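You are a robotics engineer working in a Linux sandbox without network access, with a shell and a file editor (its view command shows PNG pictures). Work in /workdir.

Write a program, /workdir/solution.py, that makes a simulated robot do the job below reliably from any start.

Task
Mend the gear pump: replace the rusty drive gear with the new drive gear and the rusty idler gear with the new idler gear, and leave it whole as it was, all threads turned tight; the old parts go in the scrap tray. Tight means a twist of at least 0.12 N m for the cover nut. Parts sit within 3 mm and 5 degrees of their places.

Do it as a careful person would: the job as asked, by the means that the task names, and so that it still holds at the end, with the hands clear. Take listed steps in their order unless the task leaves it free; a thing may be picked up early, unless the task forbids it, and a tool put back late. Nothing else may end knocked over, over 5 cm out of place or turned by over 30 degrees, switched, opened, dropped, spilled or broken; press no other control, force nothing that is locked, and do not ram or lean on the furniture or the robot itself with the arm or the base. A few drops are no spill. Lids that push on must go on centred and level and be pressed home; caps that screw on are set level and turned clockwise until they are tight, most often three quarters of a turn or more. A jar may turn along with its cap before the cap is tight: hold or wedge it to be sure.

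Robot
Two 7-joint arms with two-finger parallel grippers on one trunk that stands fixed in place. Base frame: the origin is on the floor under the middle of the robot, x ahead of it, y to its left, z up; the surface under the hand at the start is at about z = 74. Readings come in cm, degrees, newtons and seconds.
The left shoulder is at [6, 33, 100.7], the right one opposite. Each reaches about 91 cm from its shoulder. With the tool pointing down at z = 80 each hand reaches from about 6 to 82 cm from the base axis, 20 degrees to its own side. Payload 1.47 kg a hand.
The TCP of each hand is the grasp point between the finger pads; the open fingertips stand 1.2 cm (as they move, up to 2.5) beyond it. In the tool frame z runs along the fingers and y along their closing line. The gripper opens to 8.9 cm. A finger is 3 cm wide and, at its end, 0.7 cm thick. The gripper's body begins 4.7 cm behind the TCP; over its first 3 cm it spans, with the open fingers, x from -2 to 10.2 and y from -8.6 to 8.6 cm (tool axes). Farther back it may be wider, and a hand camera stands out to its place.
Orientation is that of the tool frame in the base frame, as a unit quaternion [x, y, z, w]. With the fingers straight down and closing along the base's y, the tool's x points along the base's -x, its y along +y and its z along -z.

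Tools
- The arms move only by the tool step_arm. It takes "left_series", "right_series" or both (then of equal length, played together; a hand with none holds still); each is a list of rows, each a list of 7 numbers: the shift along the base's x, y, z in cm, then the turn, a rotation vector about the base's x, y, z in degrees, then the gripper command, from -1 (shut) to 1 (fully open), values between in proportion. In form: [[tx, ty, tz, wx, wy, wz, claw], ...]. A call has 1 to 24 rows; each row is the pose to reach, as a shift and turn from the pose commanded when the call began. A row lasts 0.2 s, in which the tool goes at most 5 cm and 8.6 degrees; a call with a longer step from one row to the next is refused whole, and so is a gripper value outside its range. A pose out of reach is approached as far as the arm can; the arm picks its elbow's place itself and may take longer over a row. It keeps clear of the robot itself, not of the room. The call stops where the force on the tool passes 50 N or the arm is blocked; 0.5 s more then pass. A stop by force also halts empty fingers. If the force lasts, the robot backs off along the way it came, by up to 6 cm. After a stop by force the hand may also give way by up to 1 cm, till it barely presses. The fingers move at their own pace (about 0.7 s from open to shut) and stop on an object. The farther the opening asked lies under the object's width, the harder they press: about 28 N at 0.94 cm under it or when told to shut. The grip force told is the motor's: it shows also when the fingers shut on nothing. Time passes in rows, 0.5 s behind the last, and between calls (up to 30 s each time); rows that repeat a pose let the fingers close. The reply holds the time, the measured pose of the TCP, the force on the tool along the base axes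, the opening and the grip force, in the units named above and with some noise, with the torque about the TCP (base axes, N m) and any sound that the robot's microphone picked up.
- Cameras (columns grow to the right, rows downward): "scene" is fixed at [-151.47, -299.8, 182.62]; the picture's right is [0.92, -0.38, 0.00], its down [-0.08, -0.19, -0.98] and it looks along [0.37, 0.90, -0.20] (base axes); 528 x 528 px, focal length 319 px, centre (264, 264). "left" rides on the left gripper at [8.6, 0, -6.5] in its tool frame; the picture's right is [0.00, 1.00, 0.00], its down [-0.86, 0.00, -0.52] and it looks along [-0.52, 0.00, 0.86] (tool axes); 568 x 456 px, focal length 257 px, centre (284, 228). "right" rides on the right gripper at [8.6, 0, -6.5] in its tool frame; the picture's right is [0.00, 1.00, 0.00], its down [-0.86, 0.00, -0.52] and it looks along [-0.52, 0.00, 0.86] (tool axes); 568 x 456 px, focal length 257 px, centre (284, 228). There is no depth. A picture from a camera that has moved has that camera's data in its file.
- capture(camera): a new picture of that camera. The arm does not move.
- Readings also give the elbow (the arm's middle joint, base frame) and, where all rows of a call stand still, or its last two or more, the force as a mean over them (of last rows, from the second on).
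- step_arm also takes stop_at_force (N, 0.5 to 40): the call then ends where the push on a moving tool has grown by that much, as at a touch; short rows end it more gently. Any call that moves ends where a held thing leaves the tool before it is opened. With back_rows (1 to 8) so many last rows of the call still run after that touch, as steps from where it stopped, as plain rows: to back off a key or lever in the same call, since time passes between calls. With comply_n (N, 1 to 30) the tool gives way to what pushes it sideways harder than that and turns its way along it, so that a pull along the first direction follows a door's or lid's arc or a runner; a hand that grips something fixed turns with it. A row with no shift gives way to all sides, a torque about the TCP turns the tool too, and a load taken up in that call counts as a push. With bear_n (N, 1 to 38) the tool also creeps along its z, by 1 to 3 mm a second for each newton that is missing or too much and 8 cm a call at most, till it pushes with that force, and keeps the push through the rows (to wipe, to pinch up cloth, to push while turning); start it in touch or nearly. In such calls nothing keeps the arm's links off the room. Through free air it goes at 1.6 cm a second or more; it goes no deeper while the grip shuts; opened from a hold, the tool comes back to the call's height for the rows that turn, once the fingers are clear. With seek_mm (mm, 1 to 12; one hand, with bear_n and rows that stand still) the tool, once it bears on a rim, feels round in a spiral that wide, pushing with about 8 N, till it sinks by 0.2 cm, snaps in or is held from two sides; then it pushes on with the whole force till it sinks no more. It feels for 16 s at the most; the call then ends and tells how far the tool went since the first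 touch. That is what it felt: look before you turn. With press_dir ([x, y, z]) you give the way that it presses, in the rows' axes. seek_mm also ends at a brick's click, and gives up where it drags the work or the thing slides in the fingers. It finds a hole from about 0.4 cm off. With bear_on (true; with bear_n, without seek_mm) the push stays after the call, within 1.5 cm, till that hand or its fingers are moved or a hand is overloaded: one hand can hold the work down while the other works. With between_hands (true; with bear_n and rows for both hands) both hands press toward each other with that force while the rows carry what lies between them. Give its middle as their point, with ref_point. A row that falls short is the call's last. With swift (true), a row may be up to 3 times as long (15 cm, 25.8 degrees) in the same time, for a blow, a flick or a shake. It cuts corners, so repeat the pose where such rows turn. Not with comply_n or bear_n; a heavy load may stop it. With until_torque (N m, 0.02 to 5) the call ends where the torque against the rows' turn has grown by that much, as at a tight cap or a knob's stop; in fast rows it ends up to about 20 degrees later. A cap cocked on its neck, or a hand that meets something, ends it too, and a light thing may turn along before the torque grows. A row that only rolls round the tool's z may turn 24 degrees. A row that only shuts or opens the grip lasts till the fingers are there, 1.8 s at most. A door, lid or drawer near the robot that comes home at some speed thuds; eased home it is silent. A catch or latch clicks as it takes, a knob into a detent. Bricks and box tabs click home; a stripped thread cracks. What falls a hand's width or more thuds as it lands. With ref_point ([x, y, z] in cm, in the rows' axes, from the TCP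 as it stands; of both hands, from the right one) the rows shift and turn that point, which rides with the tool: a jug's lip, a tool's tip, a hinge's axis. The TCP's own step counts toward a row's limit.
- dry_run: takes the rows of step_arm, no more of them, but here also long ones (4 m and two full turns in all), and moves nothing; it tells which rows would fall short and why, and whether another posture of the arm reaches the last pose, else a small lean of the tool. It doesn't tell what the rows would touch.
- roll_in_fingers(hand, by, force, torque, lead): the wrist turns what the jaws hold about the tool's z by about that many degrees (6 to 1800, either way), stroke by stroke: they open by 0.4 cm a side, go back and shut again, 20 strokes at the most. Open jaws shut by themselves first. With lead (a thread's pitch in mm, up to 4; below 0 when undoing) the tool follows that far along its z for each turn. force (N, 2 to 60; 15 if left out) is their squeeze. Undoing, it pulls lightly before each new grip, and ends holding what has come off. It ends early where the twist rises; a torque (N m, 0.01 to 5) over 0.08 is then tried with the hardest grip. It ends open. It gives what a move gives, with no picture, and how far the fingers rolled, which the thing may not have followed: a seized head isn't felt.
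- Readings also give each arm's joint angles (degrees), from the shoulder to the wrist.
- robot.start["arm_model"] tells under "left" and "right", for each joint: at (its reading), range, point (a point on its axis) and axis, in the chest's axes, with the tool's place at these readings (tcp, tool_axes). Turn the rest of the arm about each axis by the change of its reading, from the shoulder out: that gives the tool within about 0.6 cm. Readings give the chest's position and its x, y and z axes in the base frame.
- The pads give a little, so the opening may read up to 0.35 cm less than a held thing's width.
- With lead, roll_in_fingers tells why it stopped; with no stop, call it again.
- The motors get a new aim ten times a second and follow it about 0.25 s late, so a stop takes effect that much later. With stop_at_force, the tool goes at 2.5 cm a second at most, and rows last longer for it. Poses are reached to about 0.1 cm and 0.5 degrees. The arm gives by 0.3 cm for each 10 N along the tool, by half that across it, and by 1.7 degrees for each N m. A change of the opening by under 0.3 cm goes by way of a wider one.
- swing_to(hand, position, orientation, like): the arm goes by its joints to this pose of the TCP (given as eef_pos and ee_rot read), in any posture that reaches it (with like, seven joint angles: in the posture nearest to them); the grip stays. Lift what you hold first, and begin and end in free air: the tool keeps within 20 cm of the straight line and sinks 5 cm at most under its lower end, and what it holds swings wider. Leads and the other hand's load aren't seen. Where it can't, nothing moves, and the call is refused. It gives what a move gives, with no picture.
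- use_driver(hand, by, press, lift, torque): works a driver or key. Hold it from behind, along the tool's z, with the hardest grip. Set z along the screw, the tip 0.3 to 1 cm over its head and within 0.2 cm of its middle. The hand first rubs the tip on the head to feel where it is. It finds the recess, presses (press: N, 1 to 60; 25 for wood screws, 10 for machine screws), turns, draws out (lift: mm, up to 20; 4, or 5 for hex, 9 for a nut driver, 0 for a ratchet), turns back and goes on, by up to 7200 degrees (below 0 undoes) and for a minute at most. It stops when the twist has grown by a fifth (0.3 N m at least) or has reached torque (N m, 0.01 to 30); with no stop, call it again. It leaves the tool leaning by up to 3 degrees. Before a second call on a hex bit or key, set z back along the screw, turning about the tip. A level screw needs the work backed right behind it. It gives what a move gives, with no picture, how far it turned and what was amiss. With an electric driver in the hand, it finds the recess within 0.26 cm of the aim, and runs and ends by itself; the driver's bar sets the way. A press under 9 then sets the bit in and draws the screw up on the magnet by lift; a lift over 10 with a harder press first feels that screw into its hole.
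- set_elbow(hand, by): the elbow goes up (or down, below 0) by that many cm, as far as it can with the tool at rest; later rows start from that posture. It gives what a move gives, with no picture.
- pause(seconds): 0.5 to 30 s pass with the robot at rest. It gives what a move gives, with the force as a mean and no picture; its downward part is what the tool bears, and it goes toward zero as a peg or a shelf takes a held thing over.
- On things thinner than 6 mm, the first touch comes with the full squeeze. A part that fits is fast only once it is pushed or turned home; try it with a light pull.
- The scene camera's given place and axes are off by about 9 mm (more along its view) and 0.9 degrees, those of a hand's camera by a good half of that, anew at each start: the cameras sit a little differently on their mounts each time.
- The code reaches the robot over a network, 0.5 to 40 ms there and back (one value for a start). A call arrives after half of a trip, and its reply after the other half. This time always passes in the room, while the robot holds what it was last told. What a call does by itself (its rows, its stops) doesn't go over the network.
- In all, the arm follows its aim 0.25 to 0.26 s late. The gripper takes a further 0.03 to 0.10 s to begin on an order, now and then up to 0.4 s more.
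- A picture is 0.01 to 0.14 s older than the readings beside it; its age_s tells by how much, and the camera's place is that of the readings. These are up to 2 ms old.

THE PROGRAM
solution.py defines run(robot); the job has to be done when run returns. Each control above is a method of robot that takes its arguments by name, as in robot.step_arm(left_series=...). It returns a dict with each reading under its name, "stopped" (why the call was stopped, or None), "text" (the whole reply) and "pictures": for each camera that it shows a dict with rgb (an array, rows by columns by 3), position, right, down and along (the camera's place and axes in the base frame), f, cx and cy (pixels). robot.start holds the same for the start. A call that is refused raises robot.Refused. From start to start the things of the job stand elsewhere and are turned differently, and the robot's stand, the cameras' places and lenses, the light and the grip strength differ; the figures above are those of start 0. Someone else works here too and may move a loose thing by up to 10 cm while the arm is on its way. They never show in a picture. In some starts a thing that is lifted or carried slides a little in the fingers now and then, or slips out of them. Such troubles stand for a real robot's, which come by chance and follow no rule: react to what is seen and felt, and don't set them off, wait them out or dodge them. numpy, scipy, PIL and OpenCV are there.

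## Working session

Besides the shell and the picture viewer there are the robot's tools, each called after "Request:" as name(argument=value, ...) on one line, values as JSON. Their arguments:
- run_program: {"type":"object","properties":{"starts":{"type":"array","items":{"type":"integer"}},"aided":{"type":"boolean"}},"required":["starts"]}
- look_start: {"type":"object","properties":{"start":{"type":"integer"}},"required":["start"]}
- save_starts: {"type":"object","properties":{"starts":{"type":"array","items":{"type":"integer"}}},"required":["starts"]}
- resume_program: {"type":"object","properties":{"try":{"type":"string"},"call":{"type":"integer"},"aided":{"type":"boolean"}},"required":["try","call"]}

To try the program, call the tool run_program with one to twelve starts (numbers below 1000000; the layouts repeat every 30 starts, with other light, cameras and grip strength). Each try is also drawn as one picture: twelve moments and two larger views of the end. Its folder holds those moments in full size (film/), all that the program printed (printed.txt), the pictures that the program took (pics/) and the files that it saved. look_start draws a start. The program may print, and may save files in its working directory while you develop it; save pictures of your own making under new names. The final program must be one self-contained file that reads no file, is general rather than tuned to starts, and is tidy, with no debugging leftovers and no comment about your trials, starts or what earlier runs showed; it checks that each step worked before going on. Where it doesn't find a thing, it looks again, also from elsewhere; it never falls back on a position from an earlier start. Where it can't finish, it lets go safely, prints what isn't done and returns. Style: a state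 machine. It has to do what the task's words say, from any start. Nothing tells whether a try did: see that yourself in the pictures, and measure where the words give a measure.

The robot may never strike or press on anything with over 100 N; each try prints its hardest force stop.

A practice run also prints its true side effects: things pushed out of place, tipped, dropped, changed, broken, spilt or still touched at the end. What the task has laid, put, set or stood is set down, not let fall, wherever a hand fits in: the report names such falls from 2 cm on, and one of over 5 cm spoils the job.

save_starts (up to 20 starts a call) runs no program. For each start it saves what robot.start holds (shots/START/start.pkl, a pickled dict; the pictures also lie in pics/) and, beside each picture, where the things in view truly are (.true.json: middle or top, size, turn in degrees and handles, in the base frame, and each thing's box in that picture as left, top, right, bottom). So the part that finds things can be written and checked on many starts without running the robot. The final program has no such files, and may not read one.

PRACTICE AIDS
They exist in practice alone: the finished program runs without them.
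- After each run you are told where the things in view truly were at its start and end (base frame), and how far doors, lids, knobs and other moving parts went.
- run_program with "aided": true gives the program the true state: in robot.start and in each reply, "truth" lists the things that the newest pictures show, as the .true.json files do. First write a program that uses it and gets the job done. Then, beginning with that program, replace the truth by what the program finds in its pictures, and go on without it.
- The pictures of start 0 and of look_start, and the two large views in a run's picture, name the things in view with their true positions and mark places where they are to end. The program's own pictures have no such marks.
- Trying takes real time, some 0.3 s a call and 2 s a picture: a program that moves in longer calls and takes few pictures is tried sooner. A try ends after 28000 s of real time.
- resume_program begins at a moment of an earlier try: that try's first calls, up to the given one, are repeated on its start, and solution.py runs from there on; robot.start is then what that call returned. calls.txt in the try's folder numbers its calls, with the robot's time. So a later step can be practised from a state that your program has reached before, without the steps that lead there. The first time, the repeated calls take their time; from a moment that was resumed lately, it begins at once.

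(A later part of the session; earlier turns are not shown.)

```bash
cd /workdir/dev; cat dbg.py fake.py; cat tr.py tv.py; ls; ls ../runs
```

```text
# ---- dev harness
import pickle as _pk, time as _tm, base64 as _b64, zlib as _zl, traceback as _tb, builtins as _bi
np.set_printoptions(suppress=True,precision=2,linewidth=200)
_T0=_tm.time(); _LOG=open('log.txt','w'); _G={'calls':0,'time':0,'pics':0,'truth':None,'job':None}
def log(*a): _LOG.write(f"[{_G['calls']:3d} t{_G['time']:6.1f} r{_tm.time()-_T0:4.0f}] "+' '.join(map(str,a))+'\n'); _LOG.flush()
def print(*a): log('PRINT',*a); _bi.print(f"t{_G['time']}",*a)
def pv(P): return f"{P[:3,3]} {rotvec(P).round(1)}"
class _Proxy:
    def __init__(s,r): s._r=r; s.start=r.start; s.Refused=r.Refused
    def __getattr__(s,n):
        f=getattr(s._r,n)
        def g(**k):
            try: r=f(**k)
            except s.Refused as e:
                log('REFUSED',n,e); raise
            finally: _G['calls']+=1
            if n=='dry_run':
                if 'every row is in reach' not in r: log('   dry',str(r)[:160])
                return r
            _G['time']=r.get('time',_G['time'])
            if n=='capture':
                _G['truth']=r.get('truth'); return r
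            side=k.get('hand') or ('left' if 'left_series' in k else 'right' if 'right_series' in k else None)
            if side:
                o={a:b for a,b in k.items() if 'series' not in a and a not in('hand','like','position','orientation')}
                snd=[f'{a}={b}' for a,b in r.items() if 'sound' in a or 'heard' in a]
                log(f"   {n[:5]} {side[0]} n{len(k.get(side+'_series',[]))}",o or '',np.array(r[side+'_eef_pos']),'F',r.get(side+'_mean force',r[side+'_contact_force']),'T',r[side+'_wrist_torque'],'op',r[side+'_opening'],r[side+'_gripper_force'],'j',np.round(r[side+'_joint angles']).astype(int).tolist(),(r['stopped'] or '').replace('the force on the tool changed by as much as was asked; the commanded pose now','FORCE;')[:150],*snd)
            return r
        return g
def _wrap(cls,name,after):
    f=getattr(cls,name)
    def g(s,*a,**k):
        r=f(s,*a,**k); after(s,r,*a,**k); return r
    g.__name__=name; setattr(cls,name,g)
_look=Hand.look
def _look2(s):
    v=_look(s); _G['pics']+=1; v.n=_G['pics']; j=_G['job']
    pic={'rgb':v.rgb,'f':v.focal,'cx':v.centre[0]+.5,'cy':v.centre[1]+.5,'position':v.reported[:3,3],'right':v.reported[:3,0],'down':v.reported[:3,1],'along':v.reported[:3,2]}
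    _pk.dump({'pic':pic,'cam':s.side,'opening':v.opening,'truth':_G['truth'],'mount':s.mount.error,'pump':j.scene.pump,'fixtures':dict(j.scene.fixtures),'level':j.scene.level,'parts':[(p.name,p.kind,p.where,p.pose) for p in j.scene.parts]},open(f"v{v.n:03d}.pkl",'wb'))
    log('  LOOK',v.n,s.side); return v
Hand.look=_look2
def _truth(name):
    return ' | '.join(f"{t['centre']} y{t['yaw']} t{t['tilt']}" for t in (_G['truth'] or []) if t['name']==name)
def _refit_after(s,r,view,part,slack,held=False):
    P=view.tool@r[0] if held else r[0]; c=(part.model.corners[:,2].min()+part.model.corners[:,2].max())/2
    log('  REFIT',part.name,'held' if held else '','score %.2f'%r[1],'change',(r[0]-part.pose)[:3,3],rotvec(r[0]@inv(part.pose)).round(1),'mid',apply(P,[0,0,c]),'y%.1f t%.1f'%(heading(P[:3,0]),angle_between(P[:3,2],Z)),'TRUE',_truth(part.name))
_wrap(Repair,'refit',_refit_after)
def _wrapf(name,fmt):
    f=globals()[name]
    def g(*a,**k):
        t=_tm.time(); r=f(*a,**k); log('  '+name.upper(),fmt(r,*a),'%.1fs'%(_tm.time()-t)); return r
    globals()[name]=g
_wrapf('calibrate',lambda r,views,p:f"{pv(r[0])} score {r[1]:.2f} mount {pv(views[0].mount.error)}")
_wrapf('find_fixture',lambda r,name,*a:f"{name} {pv(r[0])} {r[1]:.2f}")
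_wrapf('strangers',lambda r,*a:[p[:2].tolist() for p in r])
_wrapf('find_gear',lambda r,*a:f"{r[0]} {r[1][:3,3]} axis {r[1][:3,2]} {r[2]:.2f} TRUE {_truth('new '+r[0]+' gear')}")
_wrapf('find_flat_part',lambda r,k,*a:f"{k} {pv(r[0])} {r[1]:.2f}")
_wrapf('find_pump',lambda r,*a:[(p[:2,3].round(1).tolist(),round(s,2)) for p,s in r])
def _dump(j,name):
    sc=j.scene; ix=lambda p: None if p is None else sc.parts.index(p)
    if j.jobs is None: return
    d={'state':name,'pump':sc.pump,'fixtures':sc.fixtures,'bare':np.minimum(sc.bare*10,255).astype(np.uint8),'parts':[{k:v for k,v in vars(p).items() if k!='model'} for p in sc.parts],'jobs':[(ix(p),g) for p,g in j.jobs],'pics':_G['pics'],'calls':_G['calls'],
       'hands':[{'error':h.mount.error,'aim':h.aim,'asked':h.asked,'part':ix(h.part),'grip':tuple(h.grip) if h.grip else None,'parked':h.parked} for h in j.hands],'readings':{k:v for k,v in j.left.readings.items() if k not in('pictures','truth','text')}}
    open(f"s{_G['calls']:04d}_{name}.b64",'w').write(_b64.b64encode(_zl.compress(_pk.dumps(d))).decode())
def _restore(robot,blob):
    d=_pk.loads(_zl.decompress(_b64.b64decode(blob))); j=Repair.__new__(Repair); j.robot=robot; j.scene=sc=Scene(); j.views=[]; j.troubles=0
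    rd=d['readings']; j.hands=j.left,j.right=[Hand(robot,s,rd) for s in('left','right')]
    sc.set_pump(d['pump']); sc.fixtures=d['fixtures']; sc.bare=d['bare']/10
    for p,v in zip(sc.parts,d['parts']): vars(p).update(v)
    j.jobs=[(sc.parts[i],g) for i,g in d['jobs']]; _G['pics']=d['pics']; _G['calls']=d['calls']
    for h,v in zip(j.hands,d['hands']):
        h.mount.error=v['error']; h.mount.known=True; h.aim=v['aim']; h.asked=v['asked']; h.parked=v['parked']; h.settled=False
        h.part=None if v['part'] is None else sc.parts[v['part']]; h.grip=Grip(*v['grip']) if v['grip'] else None
    return j,d['state']
def _state(name):
    f=getattr(Repair,name)
    def g(s):
        if name!='choose':
            log('STATE',name,s.part.name if s.jobs else ''); _dump(s,name)
            if _tm.time()-_T0>globals().get('LIMIT',1700): log('TIME LIMIT'); return None
            if globals().get('STOP') and STOP(s,name): return None
        try: return f(s)
        except Trouble: raise
        except Exception: log(_tb.format_exc()); raise
    g.__name__=name; setattr(Repair,name,g)
for _n in 'find_pump calibrate survey hunt choose pick_up set_aside scrap mount unscrew tighten hand_over recover inspect finish give_up'.split():
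    if hasattr(Repair,_n): _state(_n)
Repair.PATIENCE=3
def run(robot):
    robot=_Proxy(robot)
    if globals().get('BLOB'): j,st=_restore(robot,BLOB)
    else: j,st=Repair(robot),'find_pump'
    _G['job']=j
    if globals().get('SCRIPT'): return SCRIPT(j)
    j.run(getattr(j,st))
"""Kinematic stand-in to smoke-test the planner offline (vision replaced by given poses)."""
import sys,pickle,os,time
os.makedirs('/tmp/fk',exist_ok=True); os.chdir('/tmp/fk')
src=open('/workdir/solution.py').read(); exec(compile(src,'/workdir/solution.py','exec'))
LAY=pickle.load(open('/workdir/dev/layouts.pkl','rb'))
class Fake:
    class Refused(Exception): pass
    def __init__(s,n):
        s.start=pickle.load(open(f'/workdir/shots/{n}/start.pkl','rb')); s.t=0
        s.P={h:pose(s.start[h+'_eef_pos'],Rotation.from_quat(s.start[h+'_ee_rot']).as_matrix()) for h in('left','right')}
        s.op={'left':8.9,'right':8.9}; s.turned=0
    def reply(s,stopped=None,fz=0):
        r={'stopped':stopped,'time':round(s.t,1),'chest position':s.start['chest position']}
        for h,P in s.P.items():
            r.update({h+'_eef_pos':P[:3,3].tolist(),h+'_ee_rot':Rotation.from_matrix(P[:3,:3]).as_quat().tolist(),h+'_opening':s.op[h],h+'_contact_force':[0,0,fz],h+'_wrist_torque':[0,0,0],h+'_gripper_force':0,h+'_joint angles':[0]*7})
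        return r
    def pause(s,seconds): s.t+=seconds; return s.reply()
    def capture(s,camera): r=s.reply(); pic=dict(s.start['pictures'][camera]); C=s.P[camera]@CAMERA; pic.update(position=C[:3,3],right=C[:3,0],down=C[:3,1],along=C[:3,2]); r['pictures']={camera:pic}; return r
    def swing_to(s,hand,position,orientation,like): s.t+=3.5; s.P[hand]=pose(position,Rotation.from_quat(orientation).as_matrix()); return s.reply()
    def dry_run(s,**k):
        (n,rows),=k.items(); h=n[:-7]; H=getattr(_G['job'],h)
        return 'every row is in reach' if all(H.spare_reach(nudged(s.P[h],np.array(r[:6])))>0 for r in rows) else 'short'
    def step_arm(s,stop_at_force=None,until_torque=None,**k):
        (n,rows),=k.items(); h=n[:-7]; P0=s.P[h]; j=_G['job']; H=getattr(j,h); assert len(rows)<=24; fz=0
        for r in rows:
            Q=nudged(P0,np.array(r[:6])); d=rotvec(Q@inv(s.P[h])); a=np.linalg.norm(d); s.t+=0.2
            roll=a>1 and abs(unit(d)@Q[:3,2])>0.9995
            if np.linalg.norm((Q-s.P[h])[:3,3])>5 or a>(24 if roll else 8.6): raise s.Refused(f'step {a} {(Q-s.P[h])[:3,3]}')
            if stop_at_force and H.part and Q[2,3]<s.P[h][2,3]:
                p=H.part; W=Q@p.pose
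                if j.jobs[0][1]=='pump' and flat_distance(W[:3,3],p.seat[:3,3])<1: g=W[2,3]-p.seat[2,3]-FITTING[p.kind][1]
                else: g=apply(W,p.model.corners)[:,2].min()-74-0.4*(j.jobs[0][1]=='tray')
                if g<0: s.P[h]=lifted(Q,-g); s.t+=.5; return s.reply('touch')
            if until_torque and j.part.pose[2,3]-j.part.seat[2,3]<0.02: return s.reply('torque')
            s.P[h]=Q; want=(r[6]+1)/2*8.9
            if want<0.8:
                w={'nut':1.7,'plate':5.6,'cover':5.6}.get(j.part.kind) or (H.grip.width if H.part else 4.0 if s.op[h]>4 else s.op[h] if s.op[h]<1.5 else 1.4)
                want=w
            if abs(want-s.op[h])>0.1: s.t+=0.3
            s.op[h]=want
        s.t+=.5
        if j.jobs and j.part.kind=='nut' and j.part.where=='stud' and j.part.pose[2,3]-j.part.seat[2,3]<0.85: fz=-4
        return s.reply(None,fz)
def truth(n):
    T=LAY[n]; c=T['pump cover']['centre']; pump=pose([c[0],c[1],74]); t=T['scrap tray']
    l=T.get('leaflet',{'centre':[c[0]+21,c[1],0],'yaw':-90}); Rz=rot(Z*(l['yaw']+90))
    fx={'tray':pose([*t['centre'][:2],74],rot(Z*(t['yaw']+90))),'rack':shifted(pump,[7,-26,0]),'leaflet':pose(np.r_[l['centre'][:2],74]-Rz[:,0]*19.3/2,Rz@rot(Y*-63))}
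    G={}
    for k in GEAR_TOP:
        g=T[f'new {k} gear']; off=(GEAR_TOP[k]-GEAR_FOOT)/2
        az=AZ.get(n,g['yaw']+90) if g['tilt']>5 else g['yaw']
        R=rot(Z*az)@rot(Y*g['tilt'])@rot(Z*15); P=pose(np.array(g['centre'])-R[:,2]*off,R)
        G[k]=resting(MODELS[k],R,np.r_[P[:2,3],74])
    if 'leaflet' not in T: fx['leaflet'][0,3]=max(fx['leaflet'][0,3],*[p[0,3]+3 for p in G.values() if abs(p[1,3]-c[1])<24])
    return pump,fx,G
AZ={}
def one(n,az=None):
    global find_pump,calibrate,find_fixture,strangers,find_gear,bare_bench,fit
    if az is not None: AZ[n]=az
    pump,fx,G=truth(n)
    find_pump=lambda v,l:[(pump,.7)]; calibrate=lambda v,p:(pump,.7); find_fixture=lambda name,*a:(fx[name],.5)
    strangers=lambda *a:[np.r_[p[:2,3],74] for p in G.values()]
    def find_gear(v,spot,*a):
        k=min(G,key=lambda k:flat_distance(G[k][:3,3],spot)); return k,G[k],.6
    def bare_bench(v,l):
        g=bench_grid(74); b=(g[...,0]>pump[0,3]-26)&(g[...,0]<pump[0,3]+25)&(g[...,1]<pump[1,3]+32)
        for m,P in _G['job'].scene.things():
            pts=hull(apply(P,m.corners)[:,:2]); b&=cv2.fillConvexPoly(np.zeros(b.shape,np.uint8),np.rint((pts-(20,-55))*2).astype(np.int32)[:,::-1].copy(),1)==0
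        return 0.5*ndimage.distance_transform_edt(np.pad(b,1))[1:-1,1:-1]
    fit=lambda m,v,p,*a,**k:(p,.6)
    Repair.refit=lambda s,view,part,slack,held=False:(part.pose,.6)
    _pk.dump=lambda *a:None
    _G.update(calls=0,time=0,pics=0); t=time.time()
    _bi.print('== layout',n,az); f=Fake(n); run(f); _bi.print('   robot time',round(f.t),'calls',_G['calls'],'pics',_G['pics'],'cpu',round(time.time()-t))
if __name__=='__main__':
    for a in sys.argv[1:]:
        one(*[int(x) for x in a.split(':')])
import pickle,glob,os,json,time,sys
D=os.path.dirname(os.path.abspath(__file__))
exec(open(D+'/tv.py').read())
for f in ['p4_hand.py','p5_scene.py','p6_job.py']: exec(compile(open(D+'/'+f).read(),f,'exec'))
def rv(run,n):
    f=f'/workdir/runs/{run}/v{n:03d}.pkl'; s=pickle.load(open(f,'rb')); m=Mount(); m.error=s['mount']; m.known=True
    v=lv(f,m); v.s=s; return v
def known(v,without=(),hand=True):
    s=v.s; K=[(MODELS['body'],s['pump'])]+[(MODELS[n],P) for n,P in s['fixtures'].items()]
    for n,k,w,P in s['parts']:
        if n in without or w=='lost': continue
        if w=='hand':
            if hand: K.append((MODELS[k],v.tool@P))
        else: K.append((MODELS[k],P))
    return K
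def tru(v,name): return [t for t in v.truth or [] if name in t['name']]
def raw(v,at=None,size=200,sc=2.5):
    im=cv2.resize(v.rgb[:,:,::-1],None,fx=sc,fy=sc,interpolation=cv2.INTER_CUBIC)
    if at is not None: im=cv2.getRectSubPix(im,(int(size*sc),)*2,tuple(map(float,v.project(np.array(at,float))*sc)))
    cv2.putText(im,v.name,(5,18),0,0.6,(0,255,255),2); return im
import pickle,glob,os,json,time,sys
D=os.path.dirname(os.path.abspath(__file__))
for f in ['p0_head.py','p1_models.py','p2_vision.py','p3_find.py']:
    if os.path.exists(D+'/'+f): exec(compile(open(D+'/'+f).read(),f,'exec'))
np.set_printoptions(suppress=True,precision=3,linewidth=160)
def lv(f,mount):
    s=pickle.load(open(f,'rb'))
    v=View(s['pic'],mount,s['opening'] if 'opening' in s else s['last'][s['cam']+'_opening']); v.name=f.split('/')[-1][:-4]; v.truth=s.get('truth'); v.hand=s['cam']
    return v
def draw(v,items=(),sc=2,crop=None,mask=True,text=''):
    im=cv2.resize(v.rgb[:,:,::-1],None,fx=sc,fy=sc,interpolation=cv2.INTER_CUBIC)
    if mask:
        cs,_=cv2.findContours(cv2.resize(v.open_sky,None,fx=sc,fy=sc,interpolation=cv2.INTER_NEAREST),cv2.RETR_LIST,cv2.CHAIN_APPROX_NONE)
        cv2.drawContours(im,cs,-1,(255,0,255),1)
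    c=None
    for m,P in items:
        _,uv,n=v.outline(m,P)
        if not len(uv): continue
        off,q=v.nearest_edges(uv,n,2.0)
        c=(uv.min(0)+uv.max(0))/2
        for p,o,qq in zip(uv,off,q):
            cv2.circle(im,tuple(np.round((p+0.5)*sc-0.5).astype(int).clip(-9999,9999).tolist()),1,(0,255,0) if qq>0.3 and abs(o)<1 else (0,0,255),-1)
    if crop and c is not None: im=cv2.getRectSubPix(im,(int(crop*sc),int(crop*sc)),tuple(map(float,c.clip(0,[567,455])*sc)))
    cv2.putText(im,getattr(v,'name','')+' '+text,(5,18),0,0.6,(0,255,255),2)
    return im
def sheet(ims,cols,out='/workdir/v/a.png'):
    H=max(i.shape[0] for i in ims);W=max(i.shape[1] for i in ims)
    ims=[cv2.copyMakeBorder(i,0,H-i.shape[0],0,W-i.shape[1],0) for i in ims]
    while len(ims)%cols: ims.append(ims[0]*0)
    cv2.imwrite(out,np.vstack([np.hstack(ims[i:i+cols]) for i in range(0,len(ims),cols)]))
def pv(P): return np.r_[P[:3,3],rotvec(P)]
def load(s,names=None):
    cal=pickle.load(open(D+'/cal.pkl','rb')); M={}
    for side in 'LR':
        M[side]=Mount(); M[side].error=cal[s,side]; M[side].known=True
    V={}
    for f in sorted(glob.glob(f'{D}/../runs/008_start{s}/*[0-9].pkl')):
        n=f.split('/')[-1][:-4]
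        if names and n not in names: continue
        V[n]=lv(f,M[pickle.load(open(f,'rb'))['cam'][0].upper()])
    st=pickle.load(open(f'{D}/../runs/008_start{s}/start.pkl','rb'))
    for side in ('left','right'):
        v=View(st['pictures'][side],M[side[0].upper()],8.9); v.name='s'+side[0].upper(); V[v.name]=v
    T=pickle.load(open(f'{D}/../runs/008_start{s}/truth.pkl','rb'))
    return V,T
def ortho(v,frame,xr,yr,ppc=30):
    xs=np.arange(xr[0],xr[1],1/ppc); ys=np.arange(yr[0],yr[1],1/ppc)
    g=np.stack([*np.meshgrid(xs,ys,indexing='ij'),np.zeros((len(xs),len(ys)))],-1)
    im=sample(v.rgb[:,:,::-1].copy(),v.project(apply(frame,g))).copy()
    for x in range(int(np.ceil(xr[0])),int(xr[1])+1):
        for y in range(int(np.ceil(yr[0])),int(yr[1])+1):
            cv2.circle(im,(int((y-yr[0])*ppc),int((x-xr[0])*ppc)),2 if x%5==0 and y%5==0 else 1,(255,0,0) if x and y else (0,255,255),-1)
    return im
a1.py
a2.py
a3.py
ba.py
build.sh
cal.pkl
dbg.py
e1.py
e2.py
e3.py
e4.py
e5.py
e6.py
fake.py
geo.py
k1.pkl
k18.pkl
k23.pkl
k27.pkl
k28.pkl
k37.pkl
k70.pkl
k8.pkl
layouts.pkl
lib0.py
mont.py
ortho.py
p0_head.py
p1_models.py
p2_vision.py
p3_find.py
p4_hand.py
p5_scene.py
p6_job.py
t1.py
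t2.py
t3.py
t4.py
t5.py
t6.py
t7.py
t8.py
tr.py
tv.py
x1.py
x2.py
003_start0
004_start0
005_start0
006_start0
007_start1
007_start10
008_start1
008_start18
008_start23
008_start27
008_start28
008_start37
008_start70
008_start8
009_start27
010_start0
011_start0
012_start4
013_start4
014_start4
```

```bash
cd /workdir/dev; cat x2.py; cat ../runs/013_start4/log.txt | cut -c1-230 | sed -n 1,140p; nproc; free -g
```

```text
def SCRIPT(j):
    L=j.left; sc=j.scene
    def elbow(by):
        r=j.robot.set_elbow(hand='left',by=by); L.note(r); log('ELBOW',r['left_elbow'],r['text'].split('\n')[-1])
    def trial(seat,err,keep=False):
        part=L.part; first,rests=FITTING[part.kind]
        tool=nudged(seat,np.array(err,float))@inv(part.pose)
        log('TRIAL',part.name,err,'tool',tool[:3,3])
        L.move(lifted(tool,first+1.5))
        for a in range(4):
            L.feel(lifted(L.aim,tool[2,3]+rests-0.5-L.aim[2,3]),4)
            h=L.tool[2,3]-tool[2,3]; log('   height %.2f'%h,'off',(L.tool-tool)[:2,3])
            if h<rests+0.3: break
            L.send([L.aim]*2,bear_n=8,seek_mm=4,press_dir=[0,0,-1]); log('   SEEK',L.readings['text'].split('head pan')[-1].replace('\n',' / ')); L.aim=L.tool
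            h=L.tool[2,3]-tool[2,3]; log('   height %.2f'%h,'off',(L.tool-tool)[:2,3])
            if h<rests+0.3: break
        if not keep:
            L.feel(lifted(L.aim,tool[2,3]+first+1.5-L.aim[2,3]),15,pace=0.5)
            v=L.look(); j.refit(v,part,IN_HAND,held=True)
    def trials(errs):
        part=L.part
        seats=[(0.0,spun(part.seat,a)) for a in range(0,360,{'plate':360,'cover':360}.get(part.kind,30))]
        seat=j.carry_over(L,seats); elbow(15)
        v=L.look(); j.refit(v,part,IN_HAND,held=True)
        for e in errs: trial(seat,e)
        trial(seat,[0]*6,True)
        L.release('stud' if part.kind=='nut' else 'pump'); part.pose=lifted(seat,FITTING[part.kind][1]); j.withdraw(L); j.sight(L,part,SEATED); j.jobs.pop(0)
    trials([[0]*6,[.25,0,0,0,0,0],[0,-.38,0,0,0,0],[0,0,0,0,3,0]])
    j.pick_up(); trials([[0]*6,[0,0,0,0,0,8],[-.2,.2,0,0,0,0]])
    j.pick_up(); trials([[.3,0,0,0,0,0],[0,0,0,0,0,2.5]])
    j.pick_up(); trials([[0,.3,0,0,0,0],[.2,0,0,0,0,2]])
    j.pick_up(); trials([[0]*6,[.25,0,0,0,0,0],[0,-.35,0,0,0,0],[0,0,0,3,0,0]])
[  0 t   0.0 r   0] STATE find_pump 
[  0 t   0.0 r   2]   FIND_PUMP [([99.0, 34.0], np.float64(0.48)), ([51.3, 13.5], np.float64(0.81)), ([23.1, 52.7], np.float64(0.18))] 1.9s
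[  0 t   0.0 r   4]   FIND_PUMP [([51.4, 13.4], np.float64(0.75)), ([30.5, 14.7], np.float64(0.18)), ([82.4, -16.9], np.float64(0.32))] 2.0s
[  1 t   7.3 r   8]    swing l n0  [ 42.03  48.04 105.01] F [-0.6, -0.2, -0.8] T [0.0, -0.01, 0.0] op 8.88 0.1 j [-22, -17, 0, 121, 0, 77, 0] 
[  2 t  10.8 r  11]    swing r n0  [ 41.99 -48.01 104.98] F [0.3, -0.7, 0.1] T [-0.01, 0.04, -0.05] op 8.88 0.2 j [-22, -17, -1, 121, 0, 76, 0] 
[  2 t  10.8 r  11] STATE calibrate 
[  4 t  15.7 r  15]    step_ r n21  [ 45.36  -2.46 102.04] F [0.2, 0.9, 0.5] T [0.0, 0.01, -0.01] op 8.88 0.1 j [26, 4, 12, 103, -1, 73, -140] 
[  6 t  16.8 r  17]   LOOK 1 right
[  8 t  18.8 r  19]    step_ r n7  [51.47 13.61 93.34] F [0.0, -0.5, 1.4] T [-0.01, 0.03, -0.01] op 8.88 0.0 j [40, 40, 9, 67, -6, 74, -72] 
[ 10 t  19.9 r  21]   LOOK 2 right
[ 12 t  22.1 r  24]    step_ r n7  [51.3  13.57 93.06] F [0.3, -0.2, -0.7] T [0.03, 0.02, 0.03] op 8.88 0.2 j [52, 39, -9, 68, 6, 74, 42] 
[ 14 t  23.1 r  27]   LOOK 3 right
[ 16 t  25.0 r  29]    step_ r n6  [47.15  9.23 91.4 ] F [-1.1, 0.2, 0.2] T [0.02, -0.02, 0.01] op 8.88 0.1 j [60, 12, -14, 125, 8, 14, 69] 
[ 18 t  26.1 r  31]   LOOK 4 right
[ 20 t  28.5 r  33]    step_ r n9  [46.96  9.21 91.3 ] F [0.0, -0.5, -0.4] T [-0.03, 0.0, 0.01] op 8.88 0.0 j [29, 12, 16, 125, -11, 14, -97] 
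[ 22 t  29.6 r  35]   LOOK 5 right
[ 22 t  29.6 r  36]   CALIBRATE [51.02 13.46 74.02] [ 0.  -0.  -0.1] score 0.74 mount [ 0.13  0.12 -0.2 ] [ 0.6 -0.1 -0. ] 1.3s
[ 24 t  36.3 r  42]    step_ r n24  [ 42.01 -47.91 105.01] F [1.4, -0.8, 0.2] T [-0.06, -0.02, 0.01] op 8.88 0.1 j [-23, -17, 0, 121, 0, 76, 0] 
[ 26 t  39.5 r  46]    step_ l n13  [ 45.04  29.43 101.95] F [0.2, 0.0, 0.0] T [0.05, 0.03, 0.0] op 8.88 0.0 j [12, -17, -6, 125, -2, 71, -138] 
[ 28 t  40.6 r  47]   LOOK 6 left
[ 30 t  42.6 r  49]    step_ l n7  [51.03 13.61 93.12] F [0.5, 0.2, 0.8] T [0.01, 0.03, 0.0] op 8.88 0.0 j [17, 6, 6, 116, -1, 58, -75] 
[ 32 t  43.7 r  51]   LOOK 7 left
[ 34 t  45.7 r  52]    step_ l n7  [51.04 13.49 92.99] F [-1.0, 0.5, -1.0] T [-0.01, 0.0, 0.02] op 8.88 0.0 j [22, 6, 2, 116, 0, 58, 45] 
[ 36 t  46.7 r  54]   LOOK 8 left
[ 38 t  48.6 r  55]    step_ l n6  [45.53 15.87 91.43] F [1.3, 1.0, 0.1] T [-0.02, 0.01, 0.0] op 8.88 0.0 j [21, -18, 3, 158, 4, 10, 72] 
[ 40 t  49.6 r  58]   LOOK 9 left
[ 42 t  52.1 r  60]    step_ l n9  [45.53 15.84 91.43] F [0.9, -1.1, 0.2] T [0.02, 0.02, 0.02] op 8.88 0.2 j [53, -20, -35, 156, -36, 13, -79] 
[ 44 t  53.1 r  61]   LOOK 10 left
[ 44 t  53.1 r  63]   CALIBRATE [51.   13.52 74.1 ] [ 0. -0.  0.] score 0.72 mount [ 0.2  -0.5   0.53] [ 0.1 -0.2  0. ] 1.4s
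[ 44 t  53.1 r  63] STATE survey 
[ 44 t  53.1 r  67]   FIND_FIXTURE tray [ 39.72 -12.33  74.1 ] [ 0. -0. -0.] 0.61 4.0s
[ 44 t  53.1 r  70]   FIND_FIXTURE rack [ 57.82 -12.46  74.1 ] [-0. -0. -0.] 0.68 3.0s
[ 44 t  53.1 r  73]   FIND_FIXTURE leaflet [67.42  0.61 74.09] [ -1.7 -63.   -2.7] 0.63 3.3s
[ 44 t  53.1 r  73]   STRANGERS [[61.5, 12.5], [47.5, 25.5], [90.5, 35.5], [93.0, 40.0], [26.0, 36.5]] 0.2s
[ 46 t  66.9 r  85]    step_ l n6  [61.48 12.46 89.14] F [0.1, -0.2, 1.5] T [0.0, 0.01, 0.0] op 8.88 0.0 j [54, 35, -44, 92, 26, 64, -91] 
[ 48 t  67.9 r  87]   LOOK 11 left
[ 50 t  70.0 r  89]    step_ l n7  [61.45 12.47 89.12] F [-0.4, 0.2, -0.3] T [0.0, 0.01, 0.01] op 8.88 0.0 j [67, 46, -65, 91, 44, 71, 20] 
[ 52 t  71.0 r  91]   LOOK 12 left
[ 54 t  73.1 r  93]    step_ l n7  [58.9  13.53 88.71] F [-0.1, 0.2, 1.2] T [-0.02, -0.02, 0.02] op 8.88 0.1 j [88, 46, -79, 114, 61, 54, 66] 
[ 56 t  74.1 r  95]   LOOK 13 left
[ 56 t  74.1 r  97]   FIND_GEAR idler [61.28 12.58 77.99] axis [ 0. -0.  1.] 0.55 TRUE [61.3, 12.6, 77.4] y-70.0 t0 2.3s
[ 58 t  78.2 r 100]    step_ l n6  [47.65 25.57 89.02] F [0.4, -0.5, 0.5] T [0.0, 0.02, 0.01] op 8.88 0.0 j [100, 37, -98, 131, 43, 62, 43] 
[ 60 t  79.3 r 102]   LOOK 14 left
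[ 62 t  81.3 r 104]    step_ l n7  [47.55 25.49 89.13] F [-0.9, 0.4, -0.2] T [-0.03, -0.01, -0.01] op 8.88 0.1 j [115, 12, -106, 134, 15, 51, -57] 
[ 64 t  82.4 r 106]   LOOK 15 left
[ 66 t  84.4 r 108]    step_ l n7  [42.06 26.5  87.55] F [0.4, 0.1, -0.6] T [-0.01, 0.03, 0.0] op 8.88 0.1 j [156, 31, -132, 165, 70, 16, -125] 
[ 68 t  85.5 r 109]   LOOK 16 left
[ 68 t  85.5 r 112]   FIND_GEAR drive [47.3  26.13 77.98] axis [-0. -0.  1.] 0.60 TRUE [47.3, 26.1, 78.7] y28.0 t0 2.3s
[ 68 t  85.5 r 112] STATE unscrew cover nut
[ 69 t  88.7 r 116]    step_ l n1  [42.03 26.36 91.14] F [-0.1, -0.3, -0.1] T [0.01, 0.03, 0.02] op 8.88 0.1 j [154, 42, -134, 164, 61, 28, -117] 
[ 71 t  90.9 r 118]    step_ l n7  [50.9  19.22 91.34] F [0.3, 0.0, -0.3] T [-0.02, 0.03, -0.01] op 8.88 0.1 j [121, -18, -100, 121, -21, 58, -88] 
[ 73 t  92.0 r 120]   LOOK 17 left
[ 73 t  92.0 r 120]   REFIT cover nut  score 0.65 change [ 0.01 -0.01 -0.01] [0.  0.  1.7] mid [51.02 19.31 83.75] y1.8 t0.0 TRUE [51.0, 19.3, 83.7] y-90.0 t0 | [51.0, 7.7, 83.7] y-90.0 t0
[ 74 t  93.5 r 121]    step_ l n2  [50.87 19.2  91.32] F [-0.17, 0.24, 0.15] T [0.02, 0.02, -0.01] op 3.0 0.1 j [121, -18, -100, 121, -21, 58, -88] 
[ 75 t  96.0 r 123]    step_ l n10 {'stop_at_force': 6} [51.01 19.27 86.46] F [-0.2, -0.1, 1.7] T [-0.01, -0.04, -0.01] op 3.0 0.0 j [130, -23, -109, 124, -28, 52, -81] 
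[ 76 t  96.7 r 124]    step_ l n1  [51.02 19.41 86.15] F [0.0, 0.1, -0.3] T [0.02, -0.05, -0.03] op 3.0 0.1 j [129, -23, -109, 125, -28, 50, -81] 
[ 77 t  97.5 r 125]    step_ l n1  [50.93 19.27 85.78] F [0.1, 0.8, -0.3] T [0.0, -0.05, -0.01] op 3.0 0.1 j [131, -24, -110, 124, -29, 51, -80] 
[ 78 t  98.6 r 129]    step_ l n2  [50.96 19.24 85.79] F [0.66, -0.41, 0.12] T [-0.1, -0.02, 0.0] op 1.72 27.3 j [131, -24, -110, 124, -29, 51, -80] 
[ 79 t 101.9 r 138]    step_ l n14  [50.95 19.33 85.9 ] F [3.28, -1.38, -5.99] T [0.03, -0.06, -0.02] op 1.72 27.6 j [155, -11, -137, 126, -10, 46, 158] 
[ 80 t 107.1 r 146]    step_ l n16  [50.98 19.29 85.93] F [2.1, -0.7, -1.0] T [0.04, -0.04, 0.02] op 1.69 28.2 j [122, -48, -94, 122, -54, 66, -113] 
[ 81 t 111.0 r 155]    step_ l n17  [50.98 19.31 86.05] F [2.24, -0.8, -4.77] T [-0.01, -0.06, 0.0] op 1.69 27.5 j [155, -11, -137, 126, -11, 47, 158] 
[ 82 t 116.2 r 160]    step_ l n16  [50.93 19.28 86.16] F [-2.3, 0.1, -0.5] T [0.04, 0.07, -0.01] op 1.69 27.6 j [122, -48, -94, 122, -53, 67, -113] 
[ 83 t 120.2 r 167]    step_ l n17  [50.95 19.34 86.27] F [3.73, -1.1, -3.72] T [0.0, -0.08, 0.0] op 1.69 28.0 j [155, -11, -137, 126, -10, 47, 158] 
[ 84 t 125.1 r 172]    step_ l n16  [50.94 19.29 86.25] F [1.3, -0.7, -0.3] T [-0.01, -0.03, -0.01] op 1.69 28.4 j [122, -52, -92, 121, -57, 70, -111] 
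[ 85 t 129.0 r 177]    step_ l n17  [50.96 19.33 86.37] F [2.28, -0.26, -3.35] T [-0.01, -0.03, -0.05] op 1.69 28.0 j [152, -11, -134, 126, -11, 47, 158] 
[ 86 t 134.0 r 182]    step_ l n16  [50.98 19.28 86.3 ] F [0.8, -1.1, -0.3] T [0.0, -0.04, -0.02] op 1.69 27.9 j [122, -51, -92, 121, -56, 70, -111] 
[ 87 t 137.9 r 189]    step_ l n17  [50.97 19.33 86.42] F [5.55, 0.36, -5.33] T [-0.02, -0.04, -0.02] op 1.69 28.2 j [152, -11, -134, 126, -11, 47, 159] 
[ 88 t 143.1 r 195]    step_ l n16  [50.93 19.28 86.49] F [0.6, -1.9, 0.0] T [-0.07, -0.02, -0.01] op 1.73 28.1 j [122, -50, -92, 121, -56, 69, -111] 
[ 89 t 147.1 r 201]    step_ l n17  [50.95 19.35 86.64] F [1.52, 2.03, -4.61] T [0.06, -0.08, -0.01] op 1.69 28.0 j [152, -11, -134, 125, -11, 48, 158] 
[ 90 t 152.2 r 207]    step_ l n16  [51.03 19.31 86.58] F [0.1, 0.1, 0.3] T [0.0, -0.02, -0.05] op 1.69 27.8 j [122, -50, -92, 121, -55, 69, -111] 
[ 91 t 156.2 r 213]    step_ l n17  [51.02 19.29 86.73] F [5.25, -1.61, -5.23] T [-0.12, -0.07, 0.01] op 1.69 27.5 j [152, -11, -134, 125, -11, 48, 158] 
[ 92 t 161.3 r 218]    step_ l n16  [50.99 19.3  86.76] F [-0.7, -1.0, 0.1] T [-0.02, 0.03, -0.05] op 1.69 27.8 j [122, -49, -92, 121, -54, 69, -112] 
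[ 93 t 165.3 r 225]    step_ l n17  [50.97 19.29 87.13] F [-0.05, 0.0, 0.1] T [0.01, -0.03, 0.02] op 1.69 28.1 j [150, -11, -131, 125, -11, 49, 158] 
[ 94 t 166.6 r 228]    step_ l n4 {'stop_at_force': 5} [50.93 19.26 88.38] F [0.2, 0.3, 0.7] T [0.0, -0.02, 0.01] op 1.69 27.6 j [148, -9, -130, 124, -9, 50, 157] 
[ 95 t 167.5 r 229]    step_ l n2  [50.93 19.27 88.35] F [-0.01, 0.12, -0.2] T [-0.01, 0.01, -0.04] op 1.69 27.9 j [149, -9, -130, 124, -9, 50, 157] 
[ 95 t 167.5 r 229] STATE set_aside cover nut
[ 97 t 170.0 r 232]    step_ l n8  [37.97 13.09 90.52] F [0.2, -0.1, 0.4] T [-0.02, 0.04, -0.02] op 1.69 28.0 j [155, 23, -125, 141, 23, 55, 74] 
[ 99 t 171.1 r 234]   LOOK 18 left
[ 99 t 171.1 r 234]   REFIT cover nut held score 0.55 change [ 0.02 -0.02  0.05] [-0.1  2.2 -2.6] mid [37.98 13.05 88.41] y-177.3 t2.4 TRUE [38.0, 13.1, 88.3] y30.0 t0 | [51.0, 7.7, 83.7] y-90.0 t0
[100 t 172.4 r 236]    step_ l n3  [37.99 13.36 78.26] F [0.2, -0.2, 0.2] T [0.01, 0.0, -0.01] op 1.69 28.3 j [147, -8, -118, 148, -11, 29, 96] 
[101 t 174.5 r 239]    step_ l n11 {'stop_at_force': 3} [38.11 13.12 77.  ] F [0.0, 0.3, 1.2] T [0.01, 0.0, 0.01] op 1.69 28.2 j [151, -12, -123, 148, -18, 27, 101] stopped in row 8 (left hand): FORCE; lies on the row's line, as f
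[102 t 175.7 r 240]    step_ l n2  [38.02 13.11 77.01] F [-0.13, -0.25, -0.22] T [-0.03, 0.02, -0.02] op 3.04 0.1 j [151, -12, -123, 148, -18, 27, 101] 
[103 t 176.7 r 241]    step_ l n2  [38.2  13.19 84.01] F [-0.5, -1.2, 0.6] T [-0.04, -0.01, 0.02] op 3.04 0.1 j [144, 13, -113, 145, 21, 42, 72] 
[103 t 176.7 r 241] STATE unscrew cover nut
[104 t 177.6 r 242]    step_ l n2  [37.98 13.24 90.11] F [-0.1, 1.1, -0.8] T [-0.02, -0.05, -0.02] op 3.04 0.1 j [151, 24, -123, 141, 27, 56, 67] 
[106 t 180.6 r 244]    step_ l n12  [51.1   7.75 91.24] F [0.4, 0.1, -0.2] T [0.03, 0.01, 0.0] op 8.88 0.1 j [153, -24, -117, 110, -24, 60, -74] 
[108 t 181.6 r 245]   LOOK 19 left
[108 t 181.6 r 245]   REFIT cover nut  score 0.61 change [-0.01 -0.    0.03] [ 0.  -0.   1.3] mid [50.99  7.72 83.78] y1.3 t0.0 TRUE [38.0, 13.0, 74.7] y27.0 t0 | [51.0, 7.7, 83.7] y-90.0 t0
[109 t 183.1 r 246]    step_ l n2  [51.03  7.76 91.26] F [0.03, -0.09, 0.2] T [-0.01, -0.01, 0.02] op 2.95 0.0 j [153, -23, -117, 111, -24, 60, -74] 
[110 t 185.6 r 248]    step_ l n10 {'stop_at_force': 6} [51.02  7.76 86.44] F [-0.6, -0.4, 0.7] T [0.03, -0.06, -0.02] op 2.95 0.1 j [156, -28, -121, 114, -30, 55, -69] 
[111 t 186.4 r 249]    step_ l n1  [51.03  7.77 86.23] F [-0.6, -0.3, 0.3] T [0.02, 0.04, -0.02] op 2.95 0.0 j [156, -28, -121, 113, -30, 55, -68] 
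[112 t 187.5 r 250]    step_ l n1  [50.94  7.6  85.87] F [0.6, 0.4, -0.3] T [0.01, 0.03, 0.0] op 2.95 0.1 j [157, -28, -122, 114, -29, 54, -69] 
[113 t 188.6 r 252]    step_ l n2  [50.94  7.59 85.86] F [0.05, -0.31, -0.18] T [0.0, -0.08, -0.06] op 1.74 27.7 j [157, -28, -122, 114, -29, 54, -69] 
[114 t 191.9 r 258]    step_ l n14  [50.93  7.81 85.94] F [0.74, 3.44, -3.57] T [0.0, -0.06, -0.02] op 1.74 27.3 j [163, -24, -129, 114, -24, 52, 167] 
[115 t 196.9 r 263]    step_ l n16  [50.98  7.71 85.94] F [-0.2, 1.9, 0.2] T [0.05, 0.03, -0.02] op 1.71 27.5 j [143, -65, -91, 110, -67, 81, -109] 
[116 t 200.8 r 272]    step_ l n17  [50.98  7.73 86.02] F [2.24, 1.58, -5.92] T [0.01, -0.07, -0.02] op 1.71 27.7 j [162, -24, -129, 115, -24, 52, 167] 
[117 t 206.0 r 278]    step_ l n16  [50.95  7.71 86.04] F [-1.1, 1.8, 0.7] T [0.08, -0.02, -0.03] op 1.73 27.2 j [143, -65, -91, 110, -67, 81, -108] 
[118 t 209.9 r 283]    step_ l n17  [50.96  7.74 86.22] F [3.41, -0.52, -5.45] T [0.0, -0.11, -0.02] op 1.66 27.5 j [162, -24, -128, 115, -24, 52, 167] 
[119 t 214.9 r 289]    step_ l n16  [50.98  7.69 86.28] F [0.4, 1.6, -0.3] T [0.0, 0.05, -0.04] op 1.66 27.7 j [143, -65, -90, 110, -67, 82, -109] 
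[120 t 218.8 r 296]    step_ l n17  [50.98  7.72 86.4 ] F [1.61, 1.57, -3.65] T [0.01, -0.06, 0.01] op 1.66 28.2 j [161, -24, -128, 114, -25, 53, 167] 
[121 t 224.4 r 300]    step_ l n16  [50.93  7.7  86.34] F [0.0, 2.3, 1.3] T [0.07, 0.03, 0.01] op 1.66 27.9 j [143, -65, -90, 110, -67, 82, -109] 
[122 t 228.4 r 306]    step_ l n17  [50.96  7.78 86.43] F [2.44, 0.6, -5.16] T [-0.03, -0.1, -0.03] op 1.66 28.1 j [160, -25, -126, 114, -26, 53, 168] 
[123 t 233.5 r 310]    step_ l n16  [50.94  7.68 86.43] F [-1.0, 2.6, 0.5] T [0.07, -0.01, 0.0] op 1.72 27.8 j [143, -66, -89, 110, -68, 83, -108] 
[124 t 237.4 r 315]    step_ l n17  [50.95  7.76 86.55] F [2.57, 1.91, -3.13] T [0.02, -0.06, 0.01] op 1.67 27.8 j [158, -26, -124, 114, -26, 54, 169] 
[125 t 242.4 r 321]    step_ l n16  [50.96  7.71 86.59] F [-0.9, 1.6, 0.8] T [0.0, 0.01, -0.02] op 1.72 28.3 j [143, -67, -89, 109, -68, 84, -108] 
[126 t 246.4 r 328]    step_ l n17  [50.98  7.72 86.72] F [1.64, 2.22, -4.23] T [0.02, -0.07, 0.0] op 1.69 28.3 j [158, -26, -123, 114, -27, 54, 169] 
[127 t 252.1 r 332]    step_ l n16  [50.99  7.7  86.74] F [0.1, 0.3, 0.3] T [0.01, 0.02, 0.0] op 1.69 27.7 j [143, -67, -89, 109, -68, 84, -108] 
[128 t 256.1 r 338]    step_ l n17  [50.97  7.59 87.18] F [-0.15, 0.27, 0.12] T [0.02, 0.02, -0.01] op 1.69 27.8 j [157, -26, -122, 113, -28, 55, 169] 
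[129 t 257.4 r 339]    step_ l n4 {'stop_at_force': 5} [51.04  7.5  88.41] F [-1.1, 1.1, 0.0] T [-0.03, -0.01, 0.0] op 1.69 28.0 j [156, -26, -120, 112, -26, 57, 169] 
[130 t 258.4 r 340]    step_ l n2  [51.03  7.51 88.38] F [0.06, 0.27, 0.16] T [-0.02, 0.02, 0.02] op 1.69 28.0 j [156, -26, -120, 112, -26, 57, 169] 
[130 t 258.4 r 340] STATE set_aside cover nut
[132 t 261.0 r 344]    step_ l n9  [38.07 20.79 90.55] F [0.3, 0.2, 0.3] T [0.01, 0.03, -0.02] op 1.69 27.4 j [149, 31, -130, 147, 28, 58, 58] 
[134 t 262.0 r 346]   LOOK 20 left
[134 t 262.0 r 346]   REFIT cover nut held score 0.55 change [ 0.03 -0.02  0.03] [-0.1  2.5 -1.7] mid [38.07 20.83 88.44] y-178.2 t2.4 TRUE [38.0, 13.0, 74.7] y27.0 t0 | [38.1, 20.9, 88.4] y30.0 t0
[135 t 263.4 r 347]    step_ l n3  [38.02 21.   78.13] F [-0.2, -0.1, 0.2] T [-0.02, -0.01, 0.0] op 1.69 28.2 j [131, 3, -110, 154, 12, 28, 69] 
[136 t 265.4 r 349]    step_ l n11 {'stop_at_force': 3} [38.13 21.06 77.01] F [0.3, -0.5, 0.5] T [0.01, -0.01, -0.02] op 1.69 27.7 j [129, -4, -111, 155, -2, 25, 79] stopped in row 8 (left hand): FORCE; lies on the row's line, as 
[137 t 266.6 r 351]    step_ l n2  [38.12 21.05 77.01] F [0.0, -0.16, 0.11] T [-0.02, 0.01, -0.01] op 3.04 0.0 j [129, -4, -111, 155, -2, 25, 79] 
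[138 t 267.7 r 351]    step_ l n2  [38.01 21.01 83.92] F [-1.0, 0.9, -0.4] T [-0.02, 0.04, 0.02] op 3.04 0.0 j [141, 22, -120, 151, 31, 45, 55] 
[138 t 267.7 r 351] STATE pick_up pump cover
[140 t 270.4 r 354]    step_ l n7  [51.   13.55 89.4 ] F [0.0, -0.1, 0.6] T [0.02, -0.02, 0.0] op 8.88 0.0 j [87, 22, -69, 118, 25, 57, 95] 
[141 t 272.3 r 355]    step_ l n2  [51.   13.43 89.42] F [-0.15, 0.11, 0.03] T [-0.03, 0.03, 0.02] op 7.2 0.1 j [87, 22, -69, 118, 25, 57, 95] 
[142 t 274.8 r 357]    step_ l n10 {'stop_at_force': 6} [51.02 13.54 84.3 ] F [-0.1, 0.0, 0.1] T [0.01, 0.02, 0.01] op 7.2 0.1 j [81, 27, -62, 120, 31, 51, 91] 
[143 t 275.6 r 357]    step_ l n1  [51.01 13.51 84.12] F [0.6, -1.3, -0.8] T [0.01, -0.02, 0.0] op 7.2 0.1 j [82, 27, -62, 121, 32, 50, 91] 
[144 t 276.3 r 358]    step_ l n1  [50.98 13.53 83.8 ] F [-0.4, -0.9, -0.6] T [-0.03, -0.02, 0.01] op 7.2 0.0 j [81, 28, -61, 121, 32, 50, 91] 
[145 t 277.6 r 361]    step_ l n2  [50.97 13.53 83.81] F [0.02, -0.01, 0.17] T [0.13, -0.03, -0.03] op 5.61 28.1 j [81, 27, -62, 121, 32, 49, 91] 
[146 t 280.2 r 367]    step_ l n10 {'stop_at_force': 15} [50.96 13.47 88.75] F [-0.3, 0.5, -2.3] T [0.0, -0.01, 0.01] op 5.61 27.7 j [87, 22, -68, 119, 25, 55, 96] 
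[146 t 280.2 r 367] STATE set_aside pump cover
[148 t 283.0 r 374]    step_ l n7  [60.17 32.99 89.85] F [0.0, -0.6, -2.6] T [-0.04, -0.01, 0.03] op 5.61 27.6 j [52, 31, -61, 105, 30, 62, 70] 
[150 t 284.1 r 376]   LOOK 21 left
[150 t 284.1 r 376]   REFIT pump cover held score 0.61 change [-0.12 -0.03  0.04] [-0.5  0.4 -0.4] mid [60.12 32.78 88.21] y0.3 t0.9 TRUE [60.1, 32.9, 88.5] y-90.0 t0
[151 t 285.3 r 378]    step_ l n3  [60.11 33.08 77.77] F [-0.1, 0.0, -2.1] T [0.03, -0.02, 0.0] op 5.61 27.4 j [44, 42, -50, 109, 42, 50, 62] 
[152 t 287.4 r 382]    step_ l n11 {'stop_at_force': 3} [60.04 33.21 76.49] F [-0.3, -0.5, -1.8] T [-0.03, -0.01, 0.02] op 5.61 27.8 j [43, 43, -48, 109, 43, 49, 61] stopped in row 8 (left hand): FORCE; lies on the row's line, as 
[153 t 288.6 r 383]    step_ l n2  [60.04 33.21 76.49] F [-0.14, -0.1, -0.38] T [0.01, 0.0, 0.03] op 7.18 0.1 j [43, 43, -48, 109, 43, 49, 61] 
[154 t 289.5 r 384]    step_ l n2  [59.93 33.19 83.59] F [0.5, -0.8, -0.1] T [-0.01, 0.0, 0.0] op 7.18 0.0 j [47, 35, -55, 108, 36, 55, 66] 
[154 t 289.5 r 384] STATE pick_up wear plate
[156 t 292.1 r 386]    step_ l n9  [50.97 13.6  88.56] F [0.2, 0.0, 0.7] T [-0.01, -0.01, 0.02] op 8.89 0.0 j [85, 21, -67, 119, 24, 55, 96] 
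[157 t 293.2 r 387]    step_ l n2  [50.97 13.6  88.57] F [-0.04, 0.12, 0.29] T [0.0, -0.01, 0.0] op 7.19 0.0 j [85, 21, -67, 119, 24, 55, 96] 
[158 t 295.8 r 389]    step_ l n10 {'stop_at_force': 6} [50.93 13.53 83.56] F [0.1, 0.1, 0.1] T [0.02, 0.03, -0.01] op 7.19 0.1 j [80, 26, -60, 121, 31, 49, 92] 
[159 t 296.5 r 390]    step_ l n1  [50.91 13.57 83.27] F [0.4, -0.7, 0.6] T [-0.01, 0.03, 0.01] op 7.19 0.0 j [79, 27, -59, 121, 31, 48, 91] 
[160 t 297.2 r 391]    step_ l n1  [51.15 13.44 82.99] F [0.0, -0.1, 0.3] T [-0.01, -0.01, 0.03] op 7.19 0.0 j [79, 28, -58, 121, 32, 49, 91] 
2
               total        used        free      shared  buff/cache   available
Mem:               3           0           3           0           0           3
Swap:              0           0           0
```

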